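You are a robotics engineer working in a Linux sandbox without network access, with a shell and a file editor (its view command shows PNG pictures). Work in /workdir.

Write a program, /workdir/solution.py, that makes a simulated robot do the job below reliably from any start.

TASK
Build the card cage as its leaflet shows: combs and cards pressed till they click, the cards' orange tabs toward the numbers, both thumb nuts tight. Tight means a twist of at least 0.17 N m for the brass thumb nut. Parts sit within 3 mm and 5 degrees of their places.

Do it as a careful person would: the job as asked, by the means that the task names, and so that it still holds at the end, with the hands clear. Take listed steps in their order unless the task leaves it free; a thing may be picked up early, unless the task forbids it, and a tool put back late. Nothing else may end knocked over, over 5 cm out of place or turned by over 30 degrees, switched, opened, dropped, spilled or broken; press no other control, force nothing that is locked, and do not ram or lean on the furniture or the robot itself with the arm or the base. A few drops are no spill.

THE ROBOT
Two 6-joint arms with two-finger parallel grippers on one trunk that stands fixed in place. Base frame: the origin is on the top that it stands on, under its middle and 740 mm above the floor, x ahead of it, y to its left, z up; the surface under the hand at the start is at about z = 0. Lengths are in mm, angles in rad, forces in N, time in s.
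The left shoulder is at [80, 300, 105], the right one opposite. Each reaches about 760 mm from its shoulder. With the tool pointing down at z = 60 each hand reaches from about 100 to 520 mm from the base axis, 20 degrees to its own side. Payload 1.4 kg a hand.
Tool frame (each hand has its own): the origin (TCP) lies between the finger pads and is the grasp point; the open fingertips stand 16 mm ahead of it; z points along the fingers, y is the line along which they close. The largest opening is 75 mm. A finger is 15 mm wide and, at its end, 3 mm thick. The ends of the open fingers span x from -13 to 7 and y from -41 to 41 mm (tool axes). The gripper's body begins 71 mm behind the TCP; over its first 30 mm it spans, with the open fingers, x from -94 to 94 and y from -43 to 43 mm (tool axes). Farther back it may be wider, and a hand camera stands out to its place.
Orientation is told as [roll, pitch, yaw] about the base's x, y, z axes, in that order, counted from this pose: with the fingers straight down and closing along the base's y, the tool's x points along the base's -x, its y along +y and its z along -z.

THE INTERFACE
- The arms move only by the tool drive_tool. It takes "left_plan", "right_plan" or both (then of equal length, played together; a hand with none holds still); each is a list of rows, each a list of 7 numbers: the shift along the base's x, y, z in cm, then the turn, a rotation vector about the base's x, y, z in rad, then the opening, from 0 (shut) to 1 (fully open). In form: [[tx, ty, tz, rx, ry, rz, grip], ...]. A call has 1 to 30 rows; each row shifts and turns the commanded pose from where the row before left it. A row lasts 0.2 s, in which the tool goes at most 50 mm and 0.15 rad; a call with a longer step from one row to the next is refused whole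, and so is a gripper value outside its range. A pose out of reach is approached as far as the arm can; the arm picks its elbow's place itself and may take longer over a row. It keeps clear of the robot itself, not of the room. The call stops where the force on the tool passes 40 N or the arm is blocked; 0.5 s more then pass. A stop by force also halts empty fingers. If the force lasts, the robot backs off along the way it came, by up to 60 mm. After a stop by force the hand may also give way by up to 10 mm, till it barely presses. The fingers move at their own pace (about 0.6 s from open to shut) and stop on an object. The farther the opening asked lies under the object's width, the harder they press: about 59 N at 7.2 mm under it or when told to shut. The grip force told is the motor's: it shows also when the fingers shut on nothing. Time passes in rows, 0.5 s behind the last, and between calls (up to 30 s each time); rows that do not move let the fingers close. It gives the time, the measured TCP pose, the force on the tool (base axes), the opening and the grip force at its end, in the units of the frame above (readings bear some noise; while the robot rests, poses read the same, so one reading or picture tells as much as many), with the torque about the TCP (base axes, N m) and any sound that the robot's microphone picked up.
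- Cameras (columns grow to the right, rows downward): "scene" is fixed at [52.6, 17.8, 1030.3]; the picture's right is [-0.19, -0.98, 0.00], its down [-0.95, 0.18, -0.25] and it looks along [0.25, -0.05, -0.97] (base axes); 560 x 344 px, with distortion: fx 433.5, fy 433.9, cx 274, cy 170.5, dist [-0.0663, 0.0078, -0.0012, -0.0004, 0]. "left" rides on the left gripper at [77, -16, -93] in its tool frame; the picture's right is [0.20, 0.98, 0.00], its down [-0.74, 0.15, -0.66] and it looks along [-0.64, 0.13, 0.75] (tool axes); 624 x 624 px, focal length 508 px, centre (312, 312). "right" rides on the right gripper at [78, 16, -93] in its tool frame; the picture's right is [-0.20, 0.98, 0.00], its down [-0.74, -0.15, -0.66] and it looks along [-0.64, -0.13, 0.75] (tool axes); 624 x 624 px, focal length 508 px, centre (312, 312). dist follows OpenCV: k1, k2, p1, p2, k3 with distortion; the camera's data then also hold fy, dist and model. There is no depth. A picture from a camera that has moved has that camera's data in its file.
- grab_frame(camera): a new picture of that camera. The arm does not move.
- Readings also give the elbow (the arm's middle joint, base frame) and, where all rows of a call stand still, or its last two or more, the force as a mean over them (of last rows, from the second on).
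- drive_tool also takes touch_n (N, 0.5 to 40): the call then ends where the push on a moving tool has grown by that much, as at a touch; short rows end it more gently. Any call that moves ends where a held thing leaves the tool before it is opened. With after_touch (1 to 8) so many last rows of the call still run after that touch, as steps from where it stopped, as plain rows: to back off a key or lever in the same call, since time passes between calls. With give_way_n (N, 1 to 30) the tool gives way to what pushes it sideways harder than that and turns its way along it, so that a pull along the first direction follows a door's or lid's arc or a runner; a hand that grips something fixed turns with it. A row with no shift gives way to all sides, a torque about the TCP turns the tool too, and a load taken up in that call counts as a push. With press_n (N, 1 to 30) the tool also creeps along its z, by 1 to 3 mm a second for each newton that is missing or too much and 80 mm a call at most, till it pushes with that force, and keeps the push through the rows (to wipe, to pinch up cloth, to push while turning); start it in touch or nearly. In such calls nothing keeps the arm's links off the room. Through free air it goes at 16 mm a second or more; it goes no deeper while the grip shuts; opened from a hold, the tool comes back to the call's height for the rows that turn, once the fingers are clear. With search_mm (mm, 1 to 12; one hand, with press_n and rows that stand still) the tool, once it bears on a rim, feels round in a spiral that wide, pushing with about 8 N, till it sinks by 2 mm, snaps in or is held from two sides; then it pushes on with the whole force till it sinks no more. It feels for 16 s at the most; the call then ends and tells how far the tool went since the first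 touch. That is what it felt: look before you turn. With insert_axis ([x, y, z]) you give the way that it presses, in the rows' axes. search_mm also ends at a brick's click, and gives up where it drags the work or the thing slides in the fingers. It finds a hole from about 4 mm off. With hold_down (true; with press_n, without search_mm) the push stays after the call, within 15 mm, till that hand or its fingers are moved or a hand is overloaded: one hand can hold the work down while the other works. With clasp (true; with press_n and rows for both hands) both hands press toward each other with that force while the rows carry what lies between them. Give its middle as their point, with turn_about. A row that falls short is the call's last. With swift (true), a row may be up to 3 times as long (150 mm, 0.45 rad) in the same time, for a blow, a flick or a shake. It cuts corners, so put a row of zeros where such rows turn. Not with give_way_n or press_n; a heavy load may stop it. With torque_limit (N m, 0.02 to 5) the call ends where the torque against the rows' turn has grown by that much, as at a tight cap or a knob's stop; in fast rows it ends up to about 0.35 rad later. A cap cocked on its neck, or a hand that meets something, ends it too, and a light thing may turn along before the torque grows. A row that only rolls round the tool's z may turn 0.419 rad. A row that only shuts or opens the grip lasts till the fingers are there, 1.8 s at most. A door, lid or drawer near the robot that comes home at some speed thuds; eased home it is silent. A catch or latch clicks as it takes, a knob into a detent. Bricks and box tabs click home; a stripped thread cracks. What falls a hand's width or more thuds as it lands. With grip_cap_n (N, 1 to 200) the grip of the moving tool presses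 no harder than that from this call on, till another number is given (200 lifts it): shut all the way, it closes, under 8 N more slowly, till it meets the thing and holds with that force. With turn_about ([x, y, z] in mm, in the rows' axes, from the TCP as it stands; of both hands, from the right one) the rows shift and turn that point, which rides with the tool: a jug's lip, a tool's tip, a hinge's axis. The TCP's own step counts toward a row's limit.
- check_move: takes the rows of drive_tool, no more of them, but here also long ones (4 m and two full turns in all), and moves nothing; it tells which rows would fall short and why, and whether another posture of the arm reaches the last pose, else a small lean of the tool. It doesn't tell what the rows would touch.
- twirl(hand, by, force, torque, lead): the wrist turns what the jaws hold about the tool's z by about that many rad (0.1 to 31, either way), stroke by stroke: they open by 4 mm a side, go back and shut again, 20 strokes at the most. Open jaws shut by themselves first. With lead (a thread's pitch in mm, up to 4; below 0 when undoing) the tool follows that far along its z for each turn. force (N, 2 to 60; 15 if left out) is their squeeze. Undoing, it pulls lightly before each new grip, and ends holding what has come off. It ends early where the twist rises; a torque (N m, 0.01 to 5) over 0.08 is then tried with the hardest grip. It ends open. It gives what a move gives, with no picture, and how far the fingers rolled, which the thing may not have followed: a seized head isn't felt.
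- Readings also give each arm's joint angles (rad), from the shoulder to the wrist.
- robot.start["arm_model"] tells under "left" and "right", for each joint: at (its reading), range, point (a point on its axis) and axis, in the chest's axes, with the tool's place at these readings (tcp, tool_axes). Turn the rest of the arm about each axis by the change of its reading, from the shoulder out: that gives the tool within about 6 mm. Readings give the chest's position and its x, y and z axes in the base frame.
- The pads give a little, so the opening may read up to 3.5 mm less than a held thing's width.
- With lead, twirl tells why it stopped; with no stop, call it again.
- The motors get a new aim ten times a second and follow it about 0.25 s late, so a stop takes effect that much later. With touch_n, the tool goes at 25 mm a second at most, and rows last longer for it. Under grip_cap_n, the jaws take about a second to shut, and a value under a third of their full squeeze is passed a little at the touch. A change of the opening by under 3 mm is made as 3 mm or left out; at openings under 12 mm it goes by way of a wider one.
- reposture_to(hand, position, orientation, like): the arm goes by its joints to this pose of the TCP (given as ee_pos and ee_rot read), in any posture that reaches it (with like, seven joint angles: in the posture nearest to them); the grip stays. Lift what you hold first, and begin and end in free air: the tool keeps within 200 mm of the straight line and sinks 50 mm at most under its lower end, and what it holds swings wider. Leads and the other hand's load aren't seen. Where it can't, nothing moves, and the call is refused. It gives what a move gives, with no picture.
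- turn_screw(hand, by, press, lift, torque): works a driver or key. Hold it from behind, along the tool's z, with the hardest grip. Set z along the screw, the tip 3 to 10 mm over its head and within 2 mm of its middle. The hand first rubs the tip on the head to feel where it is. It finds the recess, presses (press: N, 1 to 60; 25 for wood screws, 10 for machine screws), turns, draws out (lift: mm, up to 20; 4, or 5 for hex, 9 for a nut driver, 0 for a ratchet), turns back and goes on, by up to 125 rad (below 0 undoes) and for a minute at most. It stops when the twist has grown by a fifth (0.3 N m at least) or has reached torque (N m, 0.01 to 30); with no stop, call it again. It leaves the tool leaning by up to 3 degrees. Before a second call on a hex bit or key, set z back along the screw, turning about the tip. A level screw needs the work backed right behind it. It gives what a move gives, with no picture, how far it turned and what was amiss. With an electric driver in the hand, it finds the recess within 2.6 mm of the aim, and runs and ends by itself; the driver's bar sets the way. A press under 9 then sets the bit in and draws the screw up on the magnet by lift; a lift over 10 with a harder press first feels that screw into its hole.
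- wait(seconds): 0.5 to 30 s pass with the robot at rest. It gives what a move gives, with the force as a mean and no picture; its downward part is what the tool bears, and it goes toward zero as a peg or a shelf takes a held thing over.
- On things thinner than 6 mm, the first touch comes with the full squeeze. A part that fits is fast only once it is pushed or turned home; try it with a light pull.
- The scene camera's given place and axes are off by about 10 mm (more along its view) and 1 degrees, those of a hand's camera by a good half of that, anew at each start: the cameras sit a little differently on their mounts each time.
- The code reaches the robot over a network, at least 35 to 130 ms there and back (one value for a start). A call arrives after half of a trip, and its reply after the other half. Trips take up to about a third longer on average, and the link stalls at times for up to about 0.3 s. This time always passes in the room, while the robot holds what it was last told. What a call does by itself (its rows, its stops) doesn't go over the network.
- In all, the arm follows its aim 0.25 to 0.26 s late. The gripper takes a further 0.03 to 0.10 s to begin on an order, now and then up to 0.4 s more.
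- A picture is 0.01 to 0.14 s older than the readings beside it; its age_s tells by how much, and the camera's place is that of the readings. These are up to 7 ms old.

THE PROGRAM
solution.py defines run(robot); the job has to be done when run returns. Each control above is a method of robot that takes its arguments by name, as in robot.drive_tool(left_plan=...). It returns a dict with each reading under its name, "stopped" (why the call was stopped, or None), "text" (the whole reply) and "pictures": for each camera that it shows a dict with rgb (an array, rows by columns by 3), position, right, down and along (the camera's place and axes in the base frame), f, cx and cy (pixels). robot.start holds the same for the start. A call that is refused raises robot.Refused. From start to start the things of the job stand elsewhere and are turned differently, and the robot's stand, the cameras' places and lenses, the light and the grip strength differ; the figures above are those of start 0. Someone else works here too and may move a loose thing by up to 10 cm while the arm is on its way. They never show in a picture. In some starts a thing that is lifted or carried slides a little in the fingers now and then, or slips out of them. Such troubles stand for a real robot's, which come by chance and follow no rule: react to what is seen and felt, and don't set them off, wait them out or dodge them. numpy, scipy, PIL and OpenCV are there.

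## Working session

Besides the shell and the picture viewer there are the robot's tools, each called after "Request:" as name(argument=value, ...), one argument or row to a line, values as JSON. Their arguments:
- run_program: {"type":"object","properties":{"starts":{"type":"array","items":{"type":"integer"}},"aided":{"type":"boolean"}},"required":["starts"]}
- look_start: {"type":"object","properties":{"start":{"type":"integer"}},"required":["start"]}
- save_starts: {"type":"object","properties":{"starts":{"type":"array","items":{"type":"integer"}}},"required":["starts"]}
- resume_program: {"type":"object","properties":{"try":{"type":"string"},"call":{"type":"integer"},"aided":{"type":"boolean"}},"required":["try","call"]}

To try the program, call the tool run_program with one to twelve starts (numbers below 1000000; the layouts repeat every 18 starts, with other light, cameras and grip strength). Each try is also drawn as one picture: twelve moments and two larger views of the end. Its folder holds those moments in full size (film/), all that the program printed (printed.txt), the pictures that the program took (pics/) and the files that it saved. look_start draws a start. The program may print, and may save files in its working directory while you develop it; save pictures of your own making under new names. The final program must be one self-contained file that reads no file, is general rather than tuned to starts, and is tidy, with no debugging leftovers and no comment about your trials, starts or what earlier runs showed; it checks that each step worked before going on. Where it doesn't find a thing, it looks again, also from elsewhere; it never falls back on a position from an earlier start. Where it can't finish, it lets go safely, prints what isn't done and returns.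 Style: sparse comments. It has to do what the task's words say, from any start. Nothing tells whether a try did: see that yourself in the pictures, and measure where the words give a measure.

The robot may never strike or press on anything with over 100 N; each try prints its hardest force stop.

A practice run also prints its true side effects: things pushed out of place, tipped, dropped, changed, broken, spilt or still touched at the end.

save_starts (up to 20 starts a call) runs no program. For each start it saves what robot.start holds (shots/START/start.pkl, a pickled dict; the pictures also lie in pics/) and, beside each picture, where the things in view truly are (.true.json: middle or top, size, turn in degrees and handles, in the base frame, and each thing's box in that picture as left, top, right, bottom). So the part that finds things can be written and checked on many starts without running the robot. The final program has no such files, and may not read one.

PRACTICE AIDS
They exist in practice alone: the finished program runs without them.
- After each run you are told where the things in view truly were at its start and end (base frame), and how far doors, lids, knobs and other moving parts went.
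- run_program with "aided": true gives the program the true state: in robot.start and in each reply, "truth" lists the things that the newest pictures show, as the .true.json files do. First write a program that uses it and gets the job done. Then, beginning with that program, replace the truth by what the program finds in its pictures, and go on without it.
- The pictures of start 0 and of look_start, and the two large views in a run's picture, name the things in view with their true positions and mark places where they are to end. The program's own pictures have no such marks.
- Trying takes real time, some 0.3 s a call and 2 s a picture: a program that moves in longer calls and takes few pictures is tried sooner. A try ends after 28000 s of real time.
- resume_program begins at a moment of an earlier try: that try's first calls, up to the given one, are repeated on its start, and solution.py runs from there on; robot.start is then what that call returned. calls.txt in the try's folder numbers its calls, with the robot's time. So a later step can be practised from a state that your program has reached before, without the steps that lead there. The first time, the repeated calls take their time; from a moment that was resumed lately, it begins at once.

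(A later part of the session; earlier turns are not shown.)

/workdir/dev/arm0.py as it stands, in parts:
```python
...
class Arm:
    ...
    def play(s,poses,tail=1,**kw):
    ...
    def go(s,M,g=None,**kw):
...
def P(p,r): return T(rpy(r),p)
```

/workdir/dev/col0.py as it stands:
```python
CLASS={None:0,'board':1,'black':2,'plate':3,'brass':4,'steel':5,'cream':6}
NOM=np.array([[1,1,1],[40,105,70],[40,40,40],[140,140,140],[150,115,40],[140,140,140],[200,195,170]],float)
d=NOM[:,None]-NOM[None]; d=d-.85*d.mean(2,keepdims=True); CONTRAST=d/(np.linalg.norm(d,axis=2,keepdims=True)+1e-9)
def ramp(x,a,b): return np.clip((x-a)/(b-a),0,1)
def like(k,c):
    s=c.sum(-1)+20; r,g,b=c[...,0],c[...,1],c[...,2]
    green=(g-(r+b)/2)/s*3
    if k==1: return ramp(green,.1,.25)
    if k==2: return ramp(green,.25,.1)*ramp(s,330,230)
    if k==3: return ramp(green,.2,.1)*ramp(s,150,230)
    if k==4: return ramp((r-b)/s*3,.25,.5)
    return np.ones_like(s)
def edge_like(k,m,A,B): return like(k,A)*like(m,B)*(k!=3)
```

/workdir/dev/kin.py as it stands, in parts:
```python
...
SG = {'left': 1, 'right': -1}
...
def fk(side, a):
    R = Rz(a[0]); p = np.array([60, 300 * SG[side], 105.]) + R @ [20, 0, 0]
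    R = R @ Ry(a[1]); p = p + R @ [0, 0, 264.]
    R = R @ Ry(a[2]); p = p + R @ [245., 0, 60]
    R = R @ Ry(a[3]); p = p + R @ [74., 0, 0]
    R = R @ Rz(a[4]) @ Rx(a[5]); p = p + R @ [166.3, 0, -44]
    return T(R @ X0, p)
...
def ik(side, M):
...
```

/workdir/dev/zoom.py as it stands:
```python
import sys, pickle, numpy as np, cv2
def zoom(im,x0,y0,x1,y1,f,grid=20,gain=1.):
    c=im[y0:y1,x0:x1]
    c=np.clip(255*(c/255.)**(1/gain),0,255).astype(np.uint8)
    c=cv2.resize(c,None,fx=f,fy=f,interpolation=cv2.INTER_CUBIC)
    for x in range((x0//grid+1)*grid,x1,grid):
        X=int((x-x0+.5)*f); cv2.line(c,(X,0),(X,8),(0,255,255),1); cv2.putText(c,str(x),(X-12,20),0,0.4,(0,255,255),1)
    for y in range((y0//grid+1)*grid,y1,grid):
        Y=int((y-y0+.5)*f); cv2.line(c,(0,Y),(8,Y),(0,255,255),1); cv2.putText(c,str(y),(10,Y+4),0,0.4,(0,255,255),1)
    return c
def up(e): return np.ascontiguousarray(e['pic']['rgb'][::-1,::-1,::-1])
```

View /workdir/tmp/a.png

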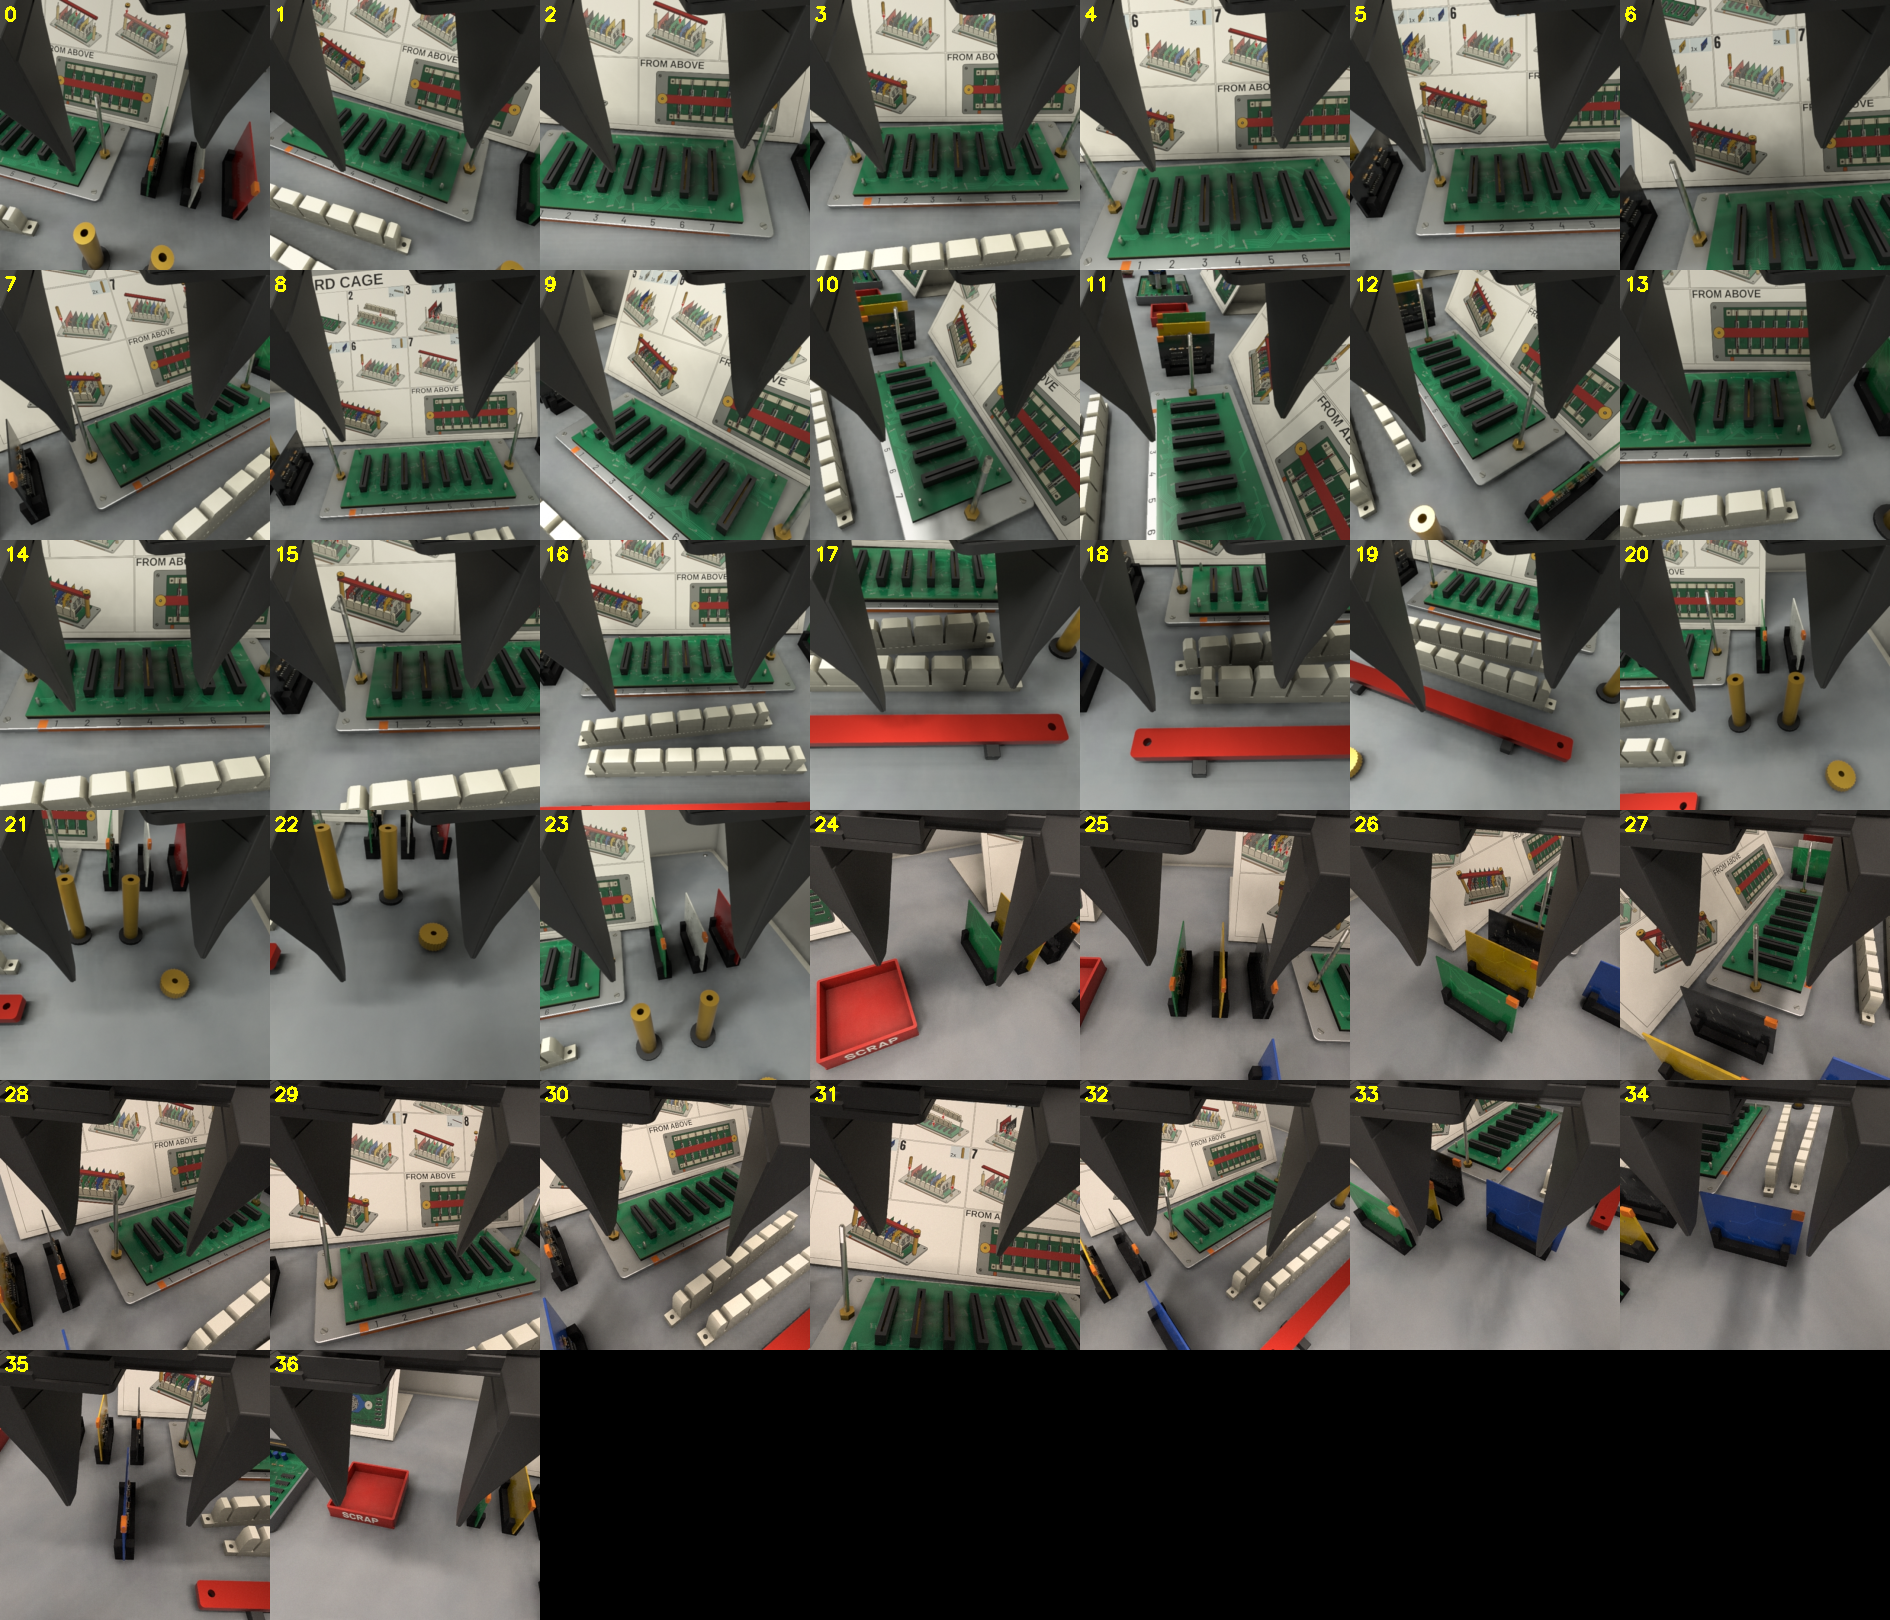

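```bash
cd /workdir; python3 -c "
import pickle,numpy as np,cv2
ims=[pickle.load(open(f'shots/{i}/start.pkl','rb'))['pictures']['scene']['rgb'][:,:,::-1].copy() for i in range(18)]
for i,m in enumerate(ims): cv2.putText(m,str(i),(4,20),0,0.7,(0,255,255),2)
cv2.imwrite('tmp/a.png',np.vstack([np.hstack(ims[k:k+3]) for k in range(0,18,3)]))
import json
for i in range(18):
    d=json.load(open(f'shots/{i}/pics/000_scene.true.json'))
    print(i,' '.join(f\"{t['name'].split()[-1]}({t['centre'][0]:.0f},{t['centre'][1]:.0f},{t['centre'][2]:.0f};{t['yaw']:.0f},{t['tilt']})\" for t in d['things'] if t['name'].split()[-1] in('comb','bar','nut','backplane')))
"
```

```text
0 bar(217,-104,13;-90,0) comb(302,-95,18;-85,0) comb(262,-112,18;-90,0) nut(240,-363,7;34,0) nut(137,-63,7;86,0)
1 bar(188,-48,8;-90,28) comb(322,-83,6;81,90) comb(241,-15,18;-92,0) nut(294,-333,7;126,0) nut(204,-340,7;138,0) nut(374,524,76;-90,0)
2 bar(208,-105,12;-83,3) comb(319,-31,18;-86,0) comb(275,-80,18;-86,0) nut(425,-387,7;-102,0) nut(237,-348,7;-36,0) nut(374,524,76;-90,0)
3 bar(96,-16,12;-79,17) comb(395,163,6;93,90) comb(155,-57,18;-90,0) nut(411,-350,7;-140,0) nut(274,524,76;-90,0)
4 bar(214,-50,13;-90,0) comb(167,-191,6;-88,90) comb(253,-100,18;-91,0) nut(300,-20,7;102,0) nut(78,-80,7;-83,0) nut(374,524,76;-90,0)
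5 bar(197,-133,12;-99,19) comb(325,223,6;-175,90) comb(260,-116,18;-86,0) nut(296,38,7;-67,0) nut(340,-409,7;-46,0) nut(374,474,76;-90,0)
6 bar(204,-69,13;-86,0) comb(306,-59,18;-92,0) comb(250,-151,18;-90,0) nut(320,86,7;-90,0) nut(153,-205,7;100,0) nut(374,524,76;-90,0)
7 bar(180,17,4;-106,0) comb(311,-17,6;99,90) comb(250,-55,18;-88,0) nut(54,-131,7;43,0) nut(251,-386,7;95,0) nut(374,524,76;-90,0)
8 bar(214,-250,13;-90,0) comb(121,-495,6;-27,90) comb(295,-221,18;-80,0) nut(139,-194,7;-84,0) nut(268,-375,7;-102,0) nut(374,324,76;-90,0)
9 bar(182,-342,4;-96,0) comb(344,-306,18;-90,0) comb(284,-219,6;100,90) nut(208,-515,7;57,0) nut(374,324,76;-90,0)
10 bar(218,-152,13;-90,0) comb(339,-167,18;-94,0) comb(278,-155,18;-101,0) nut(234,-360,7;48,0) nut(121,-239,7;-49,0) nut(374,424,76;-90,0)
11 bar(235,-244,10;-63,3) comb(501,-186,6;91,90) comb(162,-511,6;36,90) nut(302,-540,7;-19,0) nut(347,-322,7;-134,7) nut(374,324,76;-90,0)
12 bar(214,-50,13;-90,0) comb(131,-109,6;-70,90) comb(271,-38,6;-96,90) nut(439,-209,7;-86,8) nut(308,-344,7;155,0) nut(374,524,76;-90,0)
13 bar(219,-49,13;-88,0) comb(409,272,6;12,90) comb(85,-46,6;90,90) nut(171,-217,7;-165,0) nut(268,-101,7;-74,0) nut(374,524,76;-90,0)
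14 bar(176,-267,9;-109,2) comb(311,-238,18;-82,0) comb(138,-497,6;145,90) nut(503,-273,7;-92,0) nut(493,-330,7;-81,0) nut(374,324,76;-90,0)
15 bar(237,-51,10;-88,9) comb(500,-124,6;-90,90) comb(127,12,6;94,90) nut(508,-384,7;60,0) nut(341,-81,7;151,0)
16 bar(221,-66,13;-88,0) comb(319,-49,18;-89,0) comb(265,2,18;-94,0) nut(172,-111,7;-124,0) nut(555,-268,7;-12,0) nut(374,524,76;-90,0)
17 bar(178,-10,4;-89,0) comb(287,-63,6;-92,90) comb(258,-50,18;-90,0) nut(365,-209,7;113,8) nut(331,-320,7;175,0) nut(374,524,76;-90,0)
```

View /workdir/tmp/a.png

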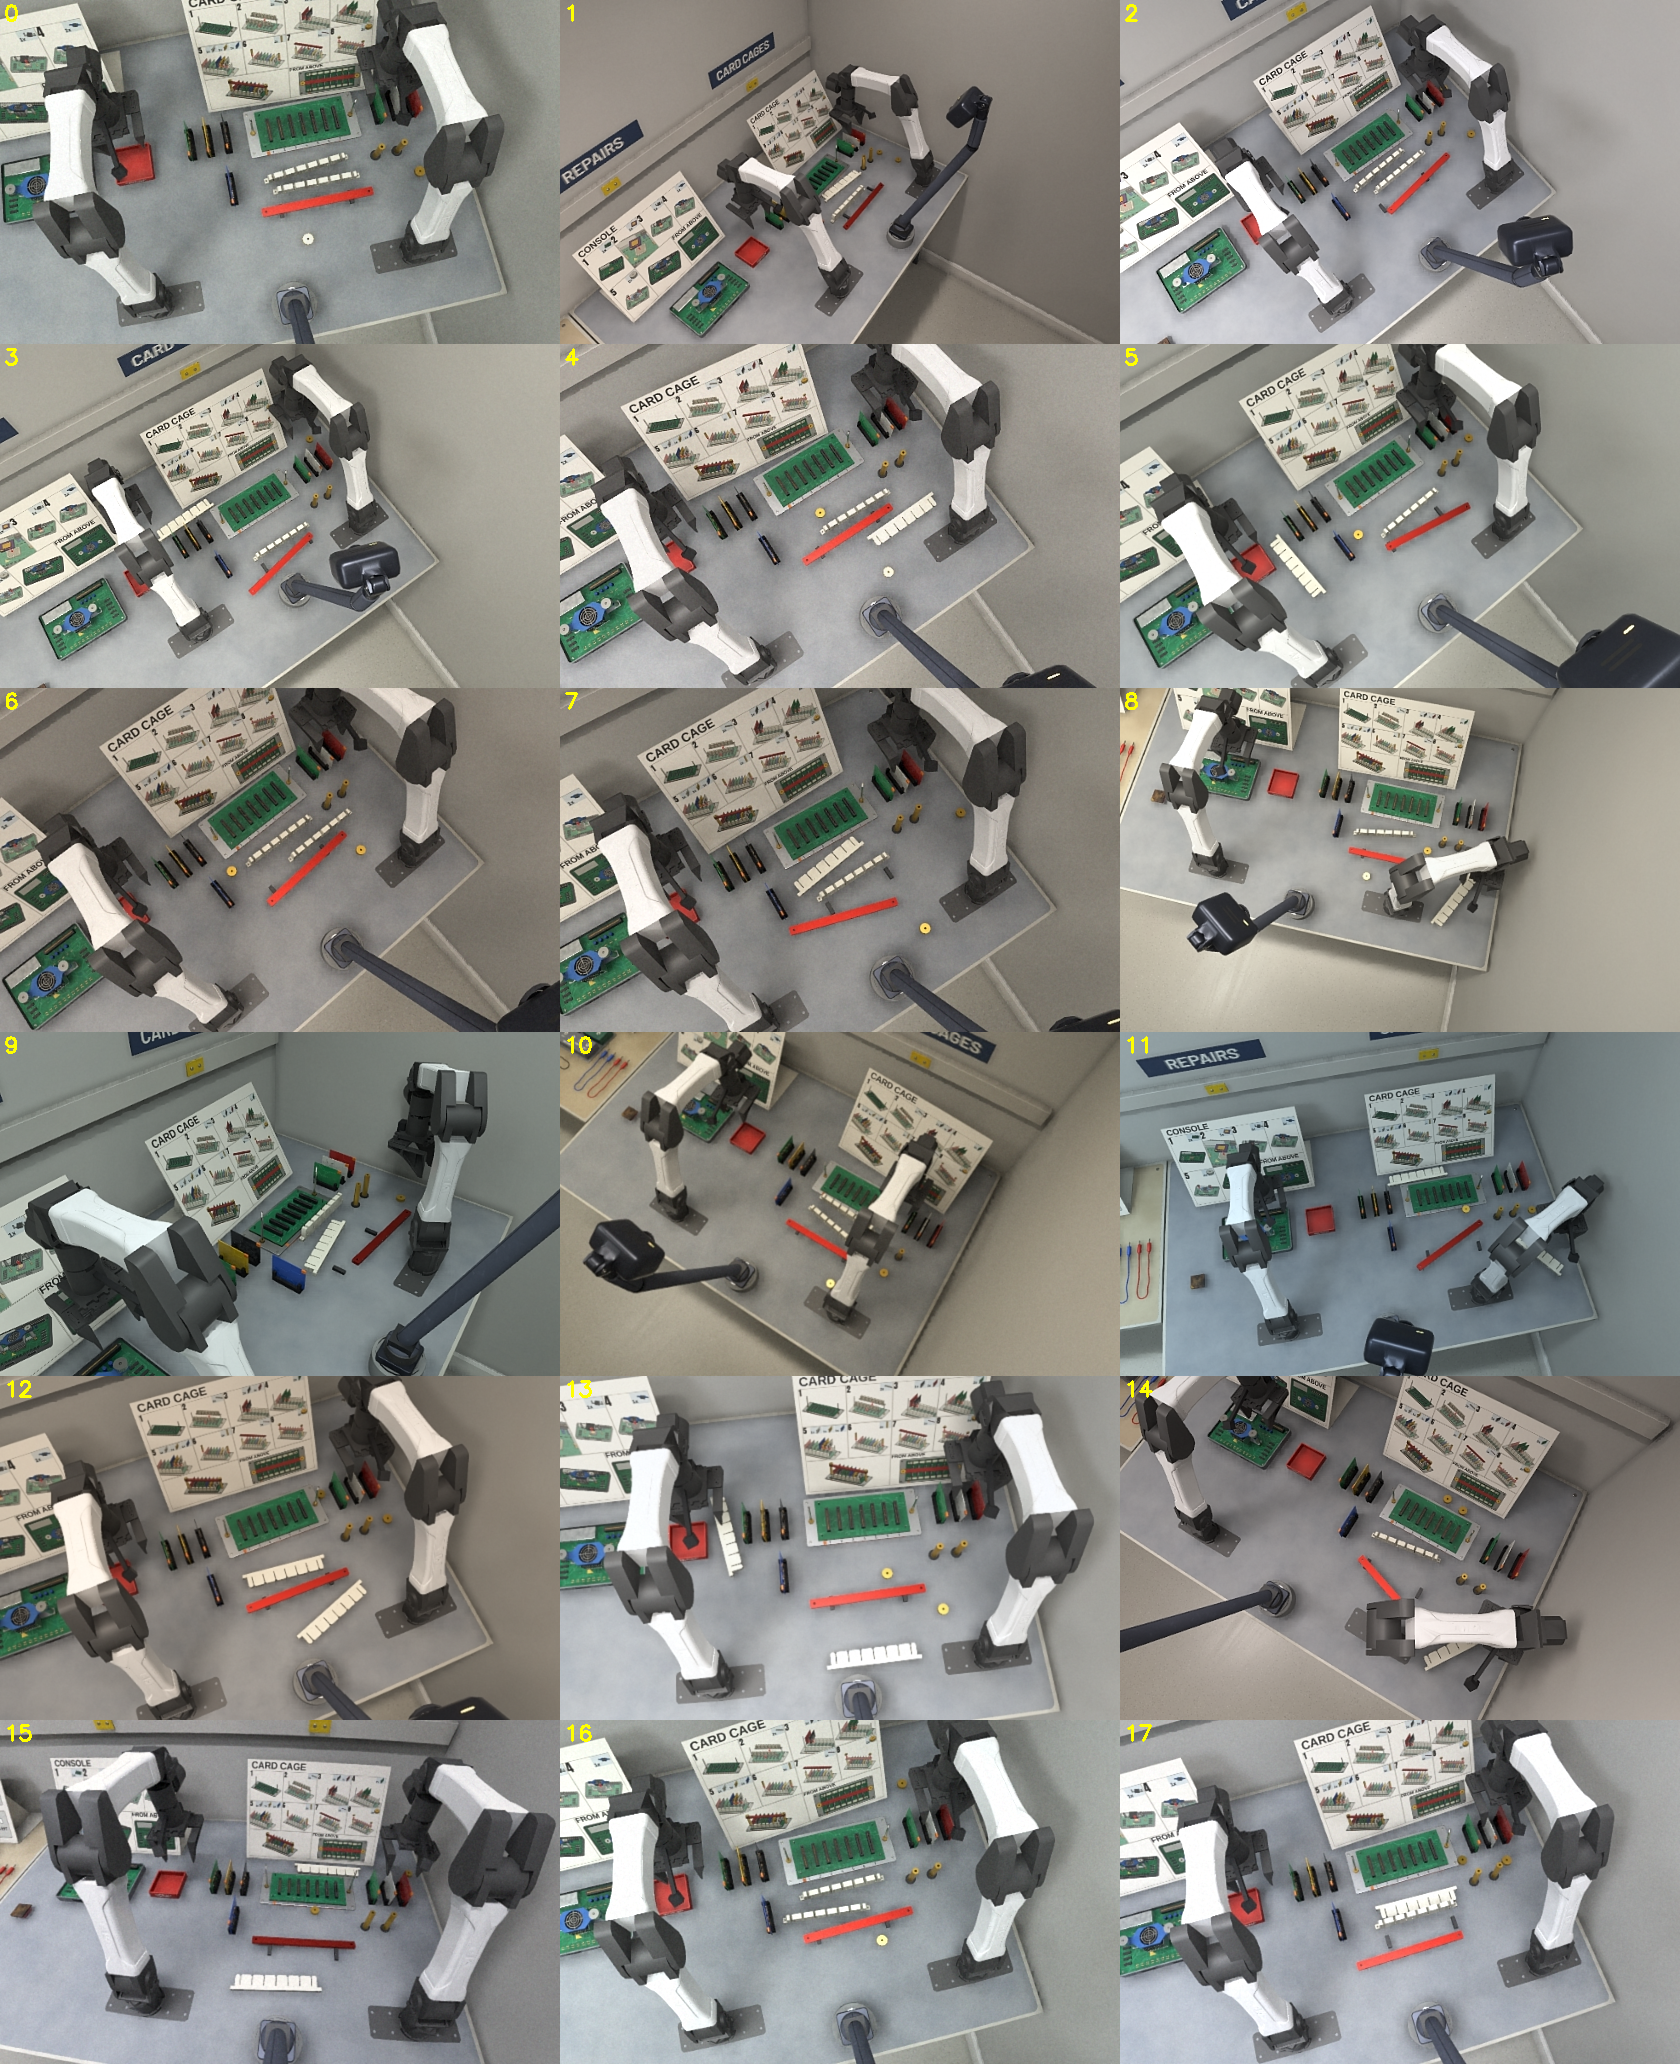

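```bash
cd /workdir/dev; python3 -c "
import pickle,numpy as np,cv2
from zoom import *
L=pickle.load(open('../runs/003_start0/log.pkl','rb'))
A=[zoom(up(L[18]),220,200,420,400,3,gain=1.5),zoom(up(L[30]),260,424,460,624,3,gain=1.2),zoom(up(L[19]),340,230,540,430,3,gain=1.4),zoom(up(L[34]),180,240,440,500,600/260,gain=1.8),zoom(up(L[27]),130,380,374,624,600/244,gain=1.8),zoom(up(L[35]),190,260,470,540,600/280,gain=1.8)]
A=[cv2.resize(a,(600,600)) for a in A]
cv2.imwrite('../tmp/a.png',np.vstack([np.hstack(A[:3]),np.hstack(A[3:])]))
"
```

```text
(no output)
```

View /workdir/tmp/a.png

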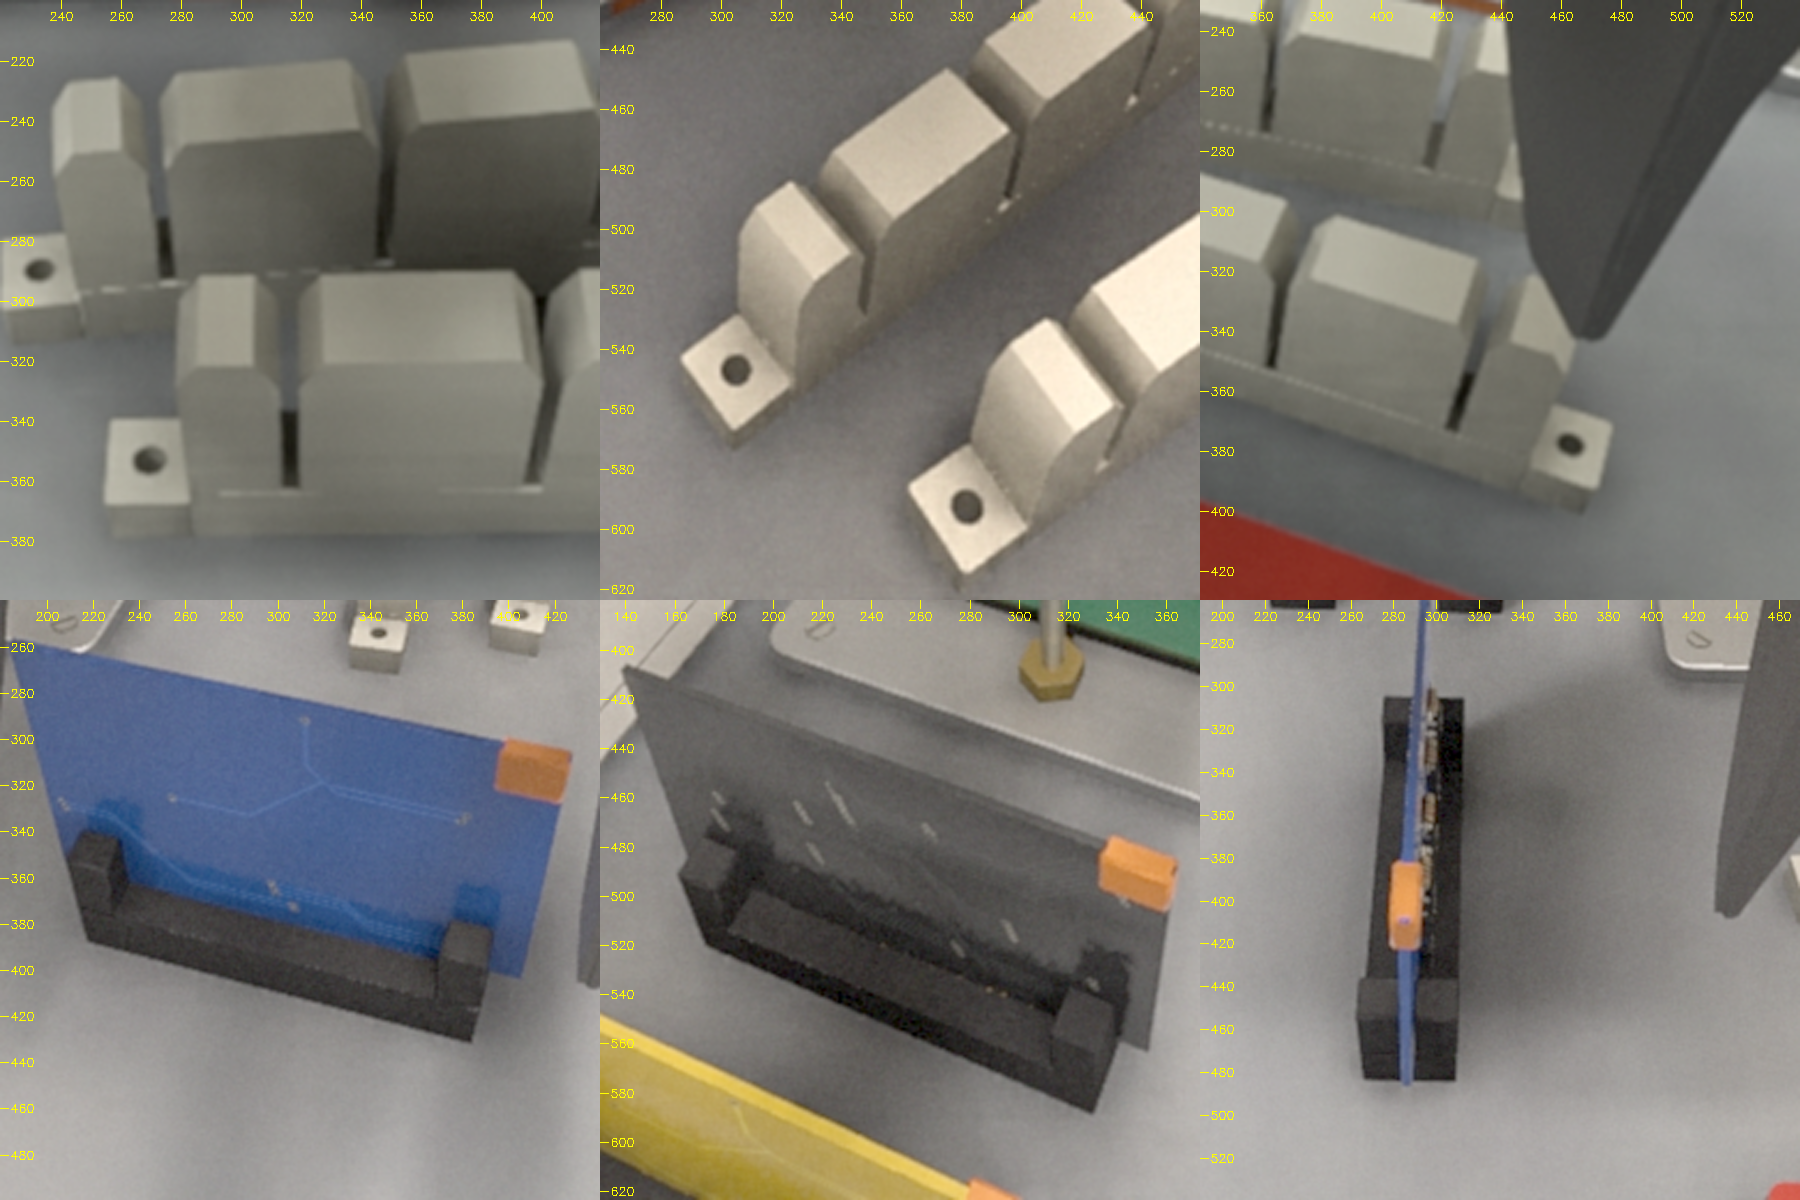

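```bash
cd /workdir/dev; python3 t5.py | tail -42; cat t3.py; python3 -c "
import pickle
L=pickle.load(open('../runs/003_start0/log.pkl','rb'))
print(L[5]['o']['text'])
s=pickle.load(open('../shots/0/start.pkl','rb')); print(s.keys()); print(s['pictures']['scene'].keys()); print(s['arm_model']['right'])
"; cat ../runs/005_start5/printed.txt | head -60
```

```text
h11 [5.89 2.91 0.16] [ 0.62 -0.23 -0.46]
h1-1 [5.78 2.05 0.37] [ 0.65 -0.29 -0.55]
h21 [5.77 2.44 0.23] [ 0.63 -0.25 -0.52]
h2-1 [6.29 1.72 0.25] [ 0.69 -0.24 -0.71]
h31 [6.19 1.67 0.24] [ 0.69 -0.22 -0.68]
h3-1 [6.19 1.78 0.45] [ 0.66 -0.27 -0.7 ]
h41 [6.05 2.67 0.29] [ 0.68 -0.21 -0.53]
h4-1 [6.01 2.05 0.39] [ 0.66 -0.29 -0.6 ]
h51 [5.91 2.62 0.13] [ 0.62 -0.24 -0.48]
h5-1 [5.98 2.28 0.38] [ 0.62 -0.24 -0.53]
right torque range [ 0.    2.86  4.9  -0.17 -0.29 -0.04] [0.   9.04 5.97 0.91 0.31 0.03]
off rms [0.5  0.7  0.45] [0.1  0.15 0.12]
   [-0.49 -0.1   0.15 -0.79  0.96  0.09] [-0.35  4.9   6.67] [ 0.02 -0.38 -0.27] [-4.19  0.05  1.55] 
   [0. 0. 0. 0. 0. 0.] [0. 0. 0. 0. 0. 0.] [0. 0. 0. 0. 0. 0.] [0. 0. 0. 0. 0. 0.]
+grav rms [0.45 0.71 0.38] [0.09 0.15 0.11]
   [-0.56 -0.32 -0.49 -0.64  0.96  0.02] [-0.37  5.    6.6 ] [ 0.04 -0.36 -0.26] [-4.28  0.56  0.58] 
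   [ 0.    0.03  0.09  0.13 -0.09  1.93] [0. 0. 0. 0. 0. 0.] [0. 0. 0. 0. 0. 0.] [0. 0. 0. 0. 0. 0.]
+back rms [0.43 0.59 0.37] [0.1  0.14 0.1 ]
   [-0.59 -0.2  -0.65 -0.7   0.95  0.01] [-0.37  5.3   6.27] [ 0.04 -0.34 -0.25] [-4.68  0.64  0.55] 
   [-0.    0.03  0.12  0.05 -0.04  1.01] [-0.06 -0.01 -0.01 -0.    0.01 -0.04] [0. 0. 0. 0. 0. 0.] [0. 0. 0. 0. 0. 0.]
+gback rms [0.41 0.59 0.37] [0.1  0.14 0.09]
   [-0.58 -0.23 -0.49 -0.89  0.94  0.01] [-0.4   5.39  6.18] [ 0.04 -0.34 -0.24] [-4.58  0.71  0.82] 
   [-0.    0.03  0.11  0.01 -0.01 -0.13] [-0.06 -0.01 -0.01 -0.    0.01 -0.04] [ 0.    0.   -0.    0.12 -0.01  0.06] [0. 0. 0. 0. 0. 0.]
+scale rms [0.4  0.59 0.37] [0.1  0.14 0.09]
   [-0.66 -0.5  -0.03 -0.83  0.96  0.01] [-0.38  5.4   6.17] [ 0.06 -0.36 -0.26] [-3.93  1.    0.49] 
   [-0.    0.05  0.04  0.06  0.53 -0.09] [-0.06 -0.02 -0.01 -0.01  0.01 -0.04] [-0.   -0.   -0.    0.11 -0.01  0.13] [ 0.16 -0.05  0.02 -0.01  0.31  0.04]
left torque range [ 0.    5.46  5.1   0.25 -0.29 -0.03] [ 0.   11.03  6.06  1.01  0.3   0.04]
off rms [0.88 7.49 0.62] [0.08 0.26 0.12]
   [ 0.56  0.5   0.11  0.94 -1.54  0.03] [-1.49  3.    2.66] [0.17 0.2  0.23] [1.12 1.32 1.38] 
   [0. 0. 0. 0. 0. 0.] [0. 0. 0. 0. 0. 0.] [0. 0. 0. 0. 0. 0.] [0. 0. 0. 0. 0. 0.]
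+grav rms [0.86 7.49 0.58] [0.06 0.26 0.12]
   [ 0.6   0.01  0.13  0.96 -1.55  0.07] [-1.39  2.44  3.03] [0.17 0.2  0.22] [1.47 0.54 1.28] 
   [0.   0.03 0.01 0.18 0.35 0.2 ] [0. 0. 0. 0. 0. 0.] [0. 0. 0. 0. 0. 0.] [0. 0. 0. 0. 0. 0.]
+back rms [0.64 7.51 0.55] [0.06 0.26 0.09]
   [ 0.61  0.4   0.1   0.92 -1.54  0.09] [-1.29  2.58  2.35] [0.12 0.18 0.21] [0.94 0.99 1.81] 
   [ 0.    0.03 -0.03  0.28  0.34 -0.54] [-0.09 -0.05 -0.01  0.03 -0.08 -0.01] [0. 0. 0. 0. 0. 0.] [0. 0. 0. 0. 0. 0.]
+gback rms [0.59 7.53 0.53] [0.05 0.26 0.09]
   [ 0.59  0.45  0.25  0.55 -1.55  0.06] [-1.39  2.67  2.25] [0.1  0.19 0.22] [1.08 1.27 1.99] 
   [ 0.    0.02 -0.05  0.31 -0.06 -0.26] [-0.1  -0.05 -0.01  0.03 -0.1  -0.01] [ 0.    0.    0.    0.31  0.06 -0.03] [0. 0. 0. 0. 0. 0.]
+scale rms [0.61 7.49 0.55] [0.06 0.25 0.1 ]
   [ 0.67  0.98 -0.36  0.97 -1.55  0.09] [-1.25  2.46  2.2 ] [0.1  0.2  0.22] [1.04 0.83 0.54] 
   [ 0.   -0.08 -0.01  0.15  0.72 -0.2 ] [-0.09 -0.06 -0.02  0.02 -0.11 -0.02] [ 0.   -0.    0.    0.53  0.08  0.03] [ 0.08  0.84  0.11 -0.15  0.49  0.06]
import pickle,time
exec(''.join(open(f).read() for f in ('kin.py','col0.py','vis.py','refine.py')))
np.set_printoptions(precision=2,suppress=True,linewidth=200)
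L=pickle.load(open('../runs/003_start0/log.pkl','rb')); CT=pickle.load(open('../tmp/ct.pkl','rb'))
for side in ('right',):
    I=[i for i in CT if L[i]['side']==side]
    Cs=[inv(L[i]['M'])@camT(L[i]['pic']) for i in I]; print(np.array([c[:3,3] for c in Cs]).std(0)); Cm=Cs[0]
    def res(x,show=False):
        r=[]
        for i in I:
            a=ik(side,L[i]['M'])[0]
            C=T(p=x[12:15])@fk(side,a+x[:6])@Cm@T(rotv(x[9:12]),x[6:9])
            d=gap(inv(C)@T(p=[418,-110,10]),inv(CT[i])@T(p=[418,-110,10]))
            if show: print(i,a,CT[i][:3,:3]@d[:3],np.degrees(CT[i][:3,:3]@d[3:]),np.sign(a-ik(side,L[i-1]['M'])[0]))
            r+=list(d[:3]/.5)+list(d[3:]/.004)
        return np.r_[r,x[:6]/.04,x[6:9]/5,x[9:12]/.01,x[12:15]/[.5,.5,2]]
    s=least_squares(res,np.zeros(15)); res(s.x,True); print(np.degrees(s.x[:6]),s.x[6:9],np.degrees(s.x[9:12]),s.x[12:])
time: 8.2
left_ee_pos: [398.6, 296.9, 133.3]
left_ee_rot: [-0.005, -0.002, 0.002]
left_contact_force: [-0.7, 0.1, -0.2]
left_wrist_torque: [-0.02, 0.03, 0.02]
left_grip_width: 75.0
left_gripper_force: 0.1
left_joint angles: [0.005, 0.435, 0.0, 1.26, 1.443, 1.566, 0.007]
left_elbow: [191.1, 298.8, 344.0]
right_ee_pos: [349.0, -57.5, 129.6]
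right_ee_rot: [0.006, -0.152, 0.206]
right_contact_force: [0.8, 1.1, 0.5]
right_wrist_torque: [0.01, 0.02, 0.01]
right_grip_width: 75.0
right_gripper_force: 0.0
right_joint angles: [0.674, 0.44, 0.0, 1.251, 1.312, 1.634, 0.463]
right_elbow: [162.9, -216.8, 344.0]
right joints allow a turn about the tool's z of: [1.571, -2.618]
chest position: [-0.2, -0.0, 105.1]
chest axes: [[1.0, 0.0, 0.0], [0.0, 1.0, 0.0], [0.0, 0.0, 1.0]]
dict_keys(['stopped', 'text', 'time', 'left_ee_pos', 'left_ee_rot', 'left_contact_force', 'left_wrist_torque', 'left_grip_width', 'left_gripper_force', 'left_joint angles', 'left_elbow', 'right_ee_pos', 'right_ee_rot', 'right_contact_force', 'right_wrist_torque', 'right_grip_width', 'right_gripper_force', 'right_joint angles', 'right_elbow', 'chest position', 'chest axes', 'pictures', 'arm_model'])
dict_keys(['position', 'right', 'down', 'along', 'f', 'cx', 'cy', 'fy', 'dist', 'model', 'age_s', 'rgb'])
{'at': [0.00401, 0.43371, 0.0, 1.26868, 1.44217, 1.56608, 0.00977], 'range': [[-2.58309, 3.01942], [-1.53589, 2.05949], [0.0, 0.0], [0.03491, 3.05433], [-1.53589, 1.53589], [0.03491, 3.10669], [-2.05949, 2.05949]], 'point': [[60.0, -300.0, -40.9], [80.0, -299.9, 0.0], [80.0, -299.9, 0.0], [190.9, -299.4, 239.6], [441.7, -298.4, 266.9], [481.0, -298.3, 192.8], [441.4, -298.3, 157.6]], 'axis': [[0.0, 0.0, 1.0], [-0.004, 1.0, 0.0], [0.0, 0.0, 0.0], [-0.004, 1.0, 0.0], [-0.004, 1.0, 0.0], [-1.0, -0.004, 0.0029], [-0.0029, 0.0047, -1.0]], 'slides': [False, False, False, False, False, False, False], 'tcp': [397.0, -297.4, 26.8], 'tool_axes': [[-1.0, 0.0058, 0.003], [0.0058, 1.0, 0.0047], [-0.0029, 0.0047, -1.0]]}
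plain [2.45 0.46 0.46 0.95] [-3.  -0.5  0.6 -1.5  2.6 -4.2] [ 3.4 -5.9  4.8  1.7 -1.   6.9]
plain [1.71 0.13 1.55 1.08] [ 2.8  0.2 -4.4  2.8 -6.4  3.7] [-0.7 -3.7  3.4 -0.9  2.4 -2.2]
plain [1.37 0.75 1.   0.49] [ 0.   0.6 -1.8  3.6 -0.5  2. ] [ 2.1  6.  -8.2  2.1 -6.4 -4.6]
dither [2.18 1.89 2.19 0.79] [-0.1  0.1 -2.6  0.5 -0.2 -1.3] [ 1.4 -3.4  7.3 -4.4  1.3 -0.8]
dither [1.2  0.71 0.57 1.93] [ 1.1  2.1  0.4  5.8  1.6 -1.8] [-0.1  0.1 -1.6 -3.   0.5 -2. ]
dither [1.66 1.13 0.6  1.47] [ 2.3 -0.5 -4.   3.1 -1.5  3.8] [ 0.9  1.2  4.4 -5.4  0.4 -0.8]
dither2 [1.4  1.52 1.54 0.99] [ 1.   2.3 -4.8  2.   0.9  2.5] [ 1.2  1.   1.8 -3.3  0.7 -3.5]
dither2 [1.37 1.03 0.29 0.37] [-1.1 -1.4  2.7 -3.1  0.4  2.4] [ 0.3  4.8 -6.5  2.2  1.5 -4.2]
dither2 [2.14 1.71 0.75 0.61] [-0.3  1.  -1.   2.6 -0.9 -2.1] [-1.4  3.9 -3.8 -2.   1.3 -0.9]
push [2.57 0.66 4.18 2.35] [-0.8  8.3 -6.6 -0.4 -2.7 -3.9] [-0.5 -6.  -1.3 -0.3  6.   7. ]
push [1.26 1.79 1.72 2.88] [ -3.2   7.6 -10.3  -0.6  -0.4   2.1] [ 4.  -6.   6.  -1.1  6.  -7. ]
push [2.   0.36 0.77 0.51] [ 0.1  0.5  0.8 -2.1  2.1 -3.9] [ -0.3   8.3 -11.1   7.9   1.1   7. ]
plain [0.49 0.23 1.46 0.54] [-0.1 -4.4  7.8 -6.1 -0.9 -0.5] [-2.3  7.4 -7.1  3.3 -0.2  0.5]
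plain [0.89 0.21 1.39 0.96] [-0.6  2.4  0.2  0.4 -0.3  0.9] [-1.5  3.  -7.3  2.6  2.5 -6.7]
plain [2.13 1.06 0.63 0.86] [-1.   0.5 -1.5  3.3 -1.8  1.3] [-1.8  1.1 -2.5 -4.3  6.5 -1.1]
dither [0.59 0.8  1.25 0.65] [-0.5 -0.4  2.  -1.1  3.2  0.8] [-1.4  4.6 -4.4 -0.4 -1.9 -3.9]
dither [0.94 1.04 0.39 0.39] [ 0.6 -1.1  0.3 -0.8 -1.3 -1.3] [-0.7  2.7 -1.8 -0.   0.4 -3.4]
dither [1.48 1.36 0.67 0.85] [ 0.7  2.9 -5.4  3.   1.6 -1.6] [-1.9 -0.1  4.  -4.7  0.6 -3.5]
dither2 [1.77 1.47 0.47 1.64] [ 1.7  1.9  3.9 -2.4 -1.4  1.6] [-2.2  4.4 -6.4 -0.3 -0.7 -2.6]
dither2 [2.9  1.87 1.08 0.69] [ 0.7  1.7 -3.8  2.4  1.4 -2.1] [-1.2  2.8  2.3 -3.7 -1.7 -0.9]
dither2 [1.08 1.92 0.75 0.53] [0.7 0.2 0.2 0.8 1.  0.7] [-1.4  5.5 -4.  -1.4 -1.2 -6.2]
push [1.29 1.33 2.93 3.2 ] [ 2.9  6.4  0.4 -8.1 -1.9 -2.1] [-1.9 -6.  -2.6  6.  -1.9  7. ]
push [2.04 1.03 5.2  3.6 ] [-1.5  5.9  5.5 -1.6 -0.7  3.4] [ -2.5  -6.   -5.1  -6.   -2.2 -11. ]
push [2.14 2.09 2.04 3.96] [ 0.5  8.6 -8.7 -6.2 -1.9 -6.5] [-2.9 -6.   6.   6.   3.   7. ]
```

```bash
cd /workdir; cat > dev/e4.py <<'E'
def run(robot):
    out=[]
    for side in ('right','left'):
        a=Arm(robot,side); s=SG[side]
        M=P([370,210*s,135],[0,-.2,0]); q0=ik(side,M)[0]; a.go(M)
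        def step(d,tag,n=1,tail=0):
            qa=ik(side,a.cmd)[0]; qb=q0+d
            a.play([fk(side,qa+(qb-qa)*(k+1)/n) for k in range(n)],tail=tail)
            out.append((side,tag,qb-q0,ik(side,a.M)[0]-q0,a.a-q0,a.o['time'],a.o[side+'_contact_force']))
        sg=np.array([1,1,-1,1,1,1.])
        for k in list(range(1,11))+list(range(9,-11,-1))+list(range(-9,6)): step(sg*k*.002,'stair')
        for k in (.03,0,-.03,0):
            step(sg*k,'big')
            for _ in range(2): step(sg*k,'rest',tail=3)
        for k in (.03,0,-.03,0):
            step(sg*k,'slow',n=6)
            step(sg*k,'rest',tail=3)
        rng=np.random.default_rng(0)
        for _ in range(50): step(rng.uniform(-.014,.014,6),'rand')
        for _ in range(30): step(rng.uniform(-.014,.014,6),'rand3',n=3)
    pickle.dump(out,open('log.pkl','wb'))
E
cat dev/kin.py dev/arm0.py dev/e4.py > solution.py
```

```text
(no output)
```

Request:
run_program(
  starts=[0,1],
  aided=true,
)

```text
start 0: the program ran to its end; ended at 269 s after 292 calls; force stops 0; side effects: none; picture: runs/006_start0/film.png
truly, at the start (base frame, mm): spacer pillar middle [303.0, -270.0, 38.0], turned -90.0 degrees; spacer pillar middle [303.0, -325.0, 38.0], turned -90.0 degrees; locking bar middle [217.0, -104.0, 13.0], turned -90.0 degrees; guide comb middle [302.0, -95.0, 18.0], turned -85.0 degrees; guide comb middle [262.0, -112.0, 18.0], turned -90.0 degrees; power card middle [418.0, -391.0, 37.0], turned -90.0 degrees; processor card middle [418.0, 79.0, 37.0], turned -90.0 degrees; memory card middle [418.0, 169.0, 37.0], turned -90.0 degrees; memory card middle [418.0, -301.0, 37.0], turned -90.0 degrees; video card middle [288.0, 89.0, 37.0], turned -90.0 degrees; sound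 card middle [418.0, 124.0, 37.0], turned -90.0 degrees; port card middle [418.0, -346.0, 37.0], turned -90.0 degrees; brass thumb nut middle [240.0, -363.0, 7.0], turned 34.0 degrees; brass thumb nut middle [137.0, -63.0, 7.0], turned 86.0 degrees; scrap tray middle [398.0, 315.0, 11.0], turned -90.0 degrees; cooling fan middle [374.0, 530.0, 62.0], turned -90.0 degrees
truly, at the end (base frame, mm): spacer pillar middle [303.0, -270.0, 38.0], turned -90.0 degrees; spacer pillar middle [303.0, -325.0, 38.0], turned -90.0 degrees; locking bar middle [217.0, -104.0, 13.0], turned -90.0 degrees; guide comb middle [302.0, -95.0, 18.0], turned -85.0 degrees; guide comb middle [262.0, -112.0, 18.0], turned -90.0 degrees; power card middle [418.0, -391.0, 37.0], turned -90.0 degrees; processor card middle [418.0, 79.0, 37.0], turned -90.0 degrees; memory card middle [418.0, 169.0, 37.0], turned -90.0 degrees; memory card middle [418.0, -301.0, 37.0], turned -90.0 degrees; video card middle [288.0, 89.0, 37.0], turned -90.0 degrees; sound card middle [418.0, 124.0, 37.0], turned -90.0 degrees; port card middle [418.0, -346.0, 37.0], turned -90.0 degrees; brass thumb nut middle [240.0, -363.0, 7.0], turned 34.0 degrees; brass thumb nut middle [137.0, -63.0, 7.0], turned 86.0 degrees; scrap tray middle [398.0, 315.0, 11.0], turned -90.0 degrees; leaflet middle [583.0, -101.0, 133.0], turned -93.0 degrees

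start 1: the program ran to its end; ended at 281 s after 292 calls; force stops 0; side effects: none; picture: runs/006_start1/film.png
truly, at the start (base frame, mm): spacer pillar middle [303.0, -220.0, 38.0], turned -90.0 degrees; spacer pillar middle [303.0, -275.0, 38.0], turned -90.0 degrees; locking bar middle [188.0, -48.0, 8.0], turned -90.0 degrees; guide comb middle [322.0, -83.0, 6.0], turned 81.0 degrees; guide comb middle [241.0, -15.0, 18.0], turned -92.0 degrees; power card middle [418.0, -341.0, 37.0], turned -90.0 degrees; memory card middle [418.0, 219.0, 37.0], turned -90.0 degrees; memory card middle [418.0, -251.0, 37.0], turned -90.0 degrees; sound card middle [418.0, 174.0, 37.0], turned -90.0 degrees; port card middle [418.0, -296.0, 37.0], turned -90.0 degrees; brass thumb nut middle [294.0, -333.0, 7.0], turned 126.0 degrees; brass thumb nut middle [204.0, -340.0, 7.0], turned 138.0 degrees; scrap tray middle [398.0, 365.0, 11.0], turned -90.0 degrees; steel thumb nut middle [374.0, 524.0, 76.0], turned -90.0 degrees; leaflet middle [619.0, -167.0, 133.0], turned -91.0 degrees; cooling fan middle [374.0, 580.0, 62.0], turned -90.0 degrees
truly, at the end (base frame, mm): spacer pillar middle [303.0, -220.0, 38.0], turned -90.0 degrees; spacer pillar middle [303.0, -275.0, 38.0], turned -90.0 degrees; locking bar middle [188.0, -48.0, 8.0], turned -90.0 degrees; guide comb middle [322.0, -83.0, 6.0], turned 81.0 degrees; guide comb middle [241.0, -15.0, 18.0], turned -92.0 degrees; power card middle [418.0, -341.0, 37.0], turned -90.0 degrees; processor card middle [418.0, 129.0, 37.0], turned -90.0 degrees; memory card middle [418.0, 219.0, 37.0], turned -90.0 degrees; memory card middle [418.0, -251.0, 37.0], turned -90.0 degrees; video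 card middle [288.0, 139.0, 37.0], turned -90.0 degrees; sound card middle [418.0, 174.0, 37.0], turned -90.0 degrees; port card middle [418.0, -296.0, 37.0], turned -90.0 degrees; brass thumb nut middle [294.0, -333.0, 7.0], turned 126.0 degrees; brass thumb nut middle [204.0, -340.0, 7.0], turned 138.0 degrees; scrap tray middle [398.0, 365.0, 11.0], turned -90.0 degrees; leaflet middle [619.0, -167.0, 133.0], turned -91.0 degrees
```

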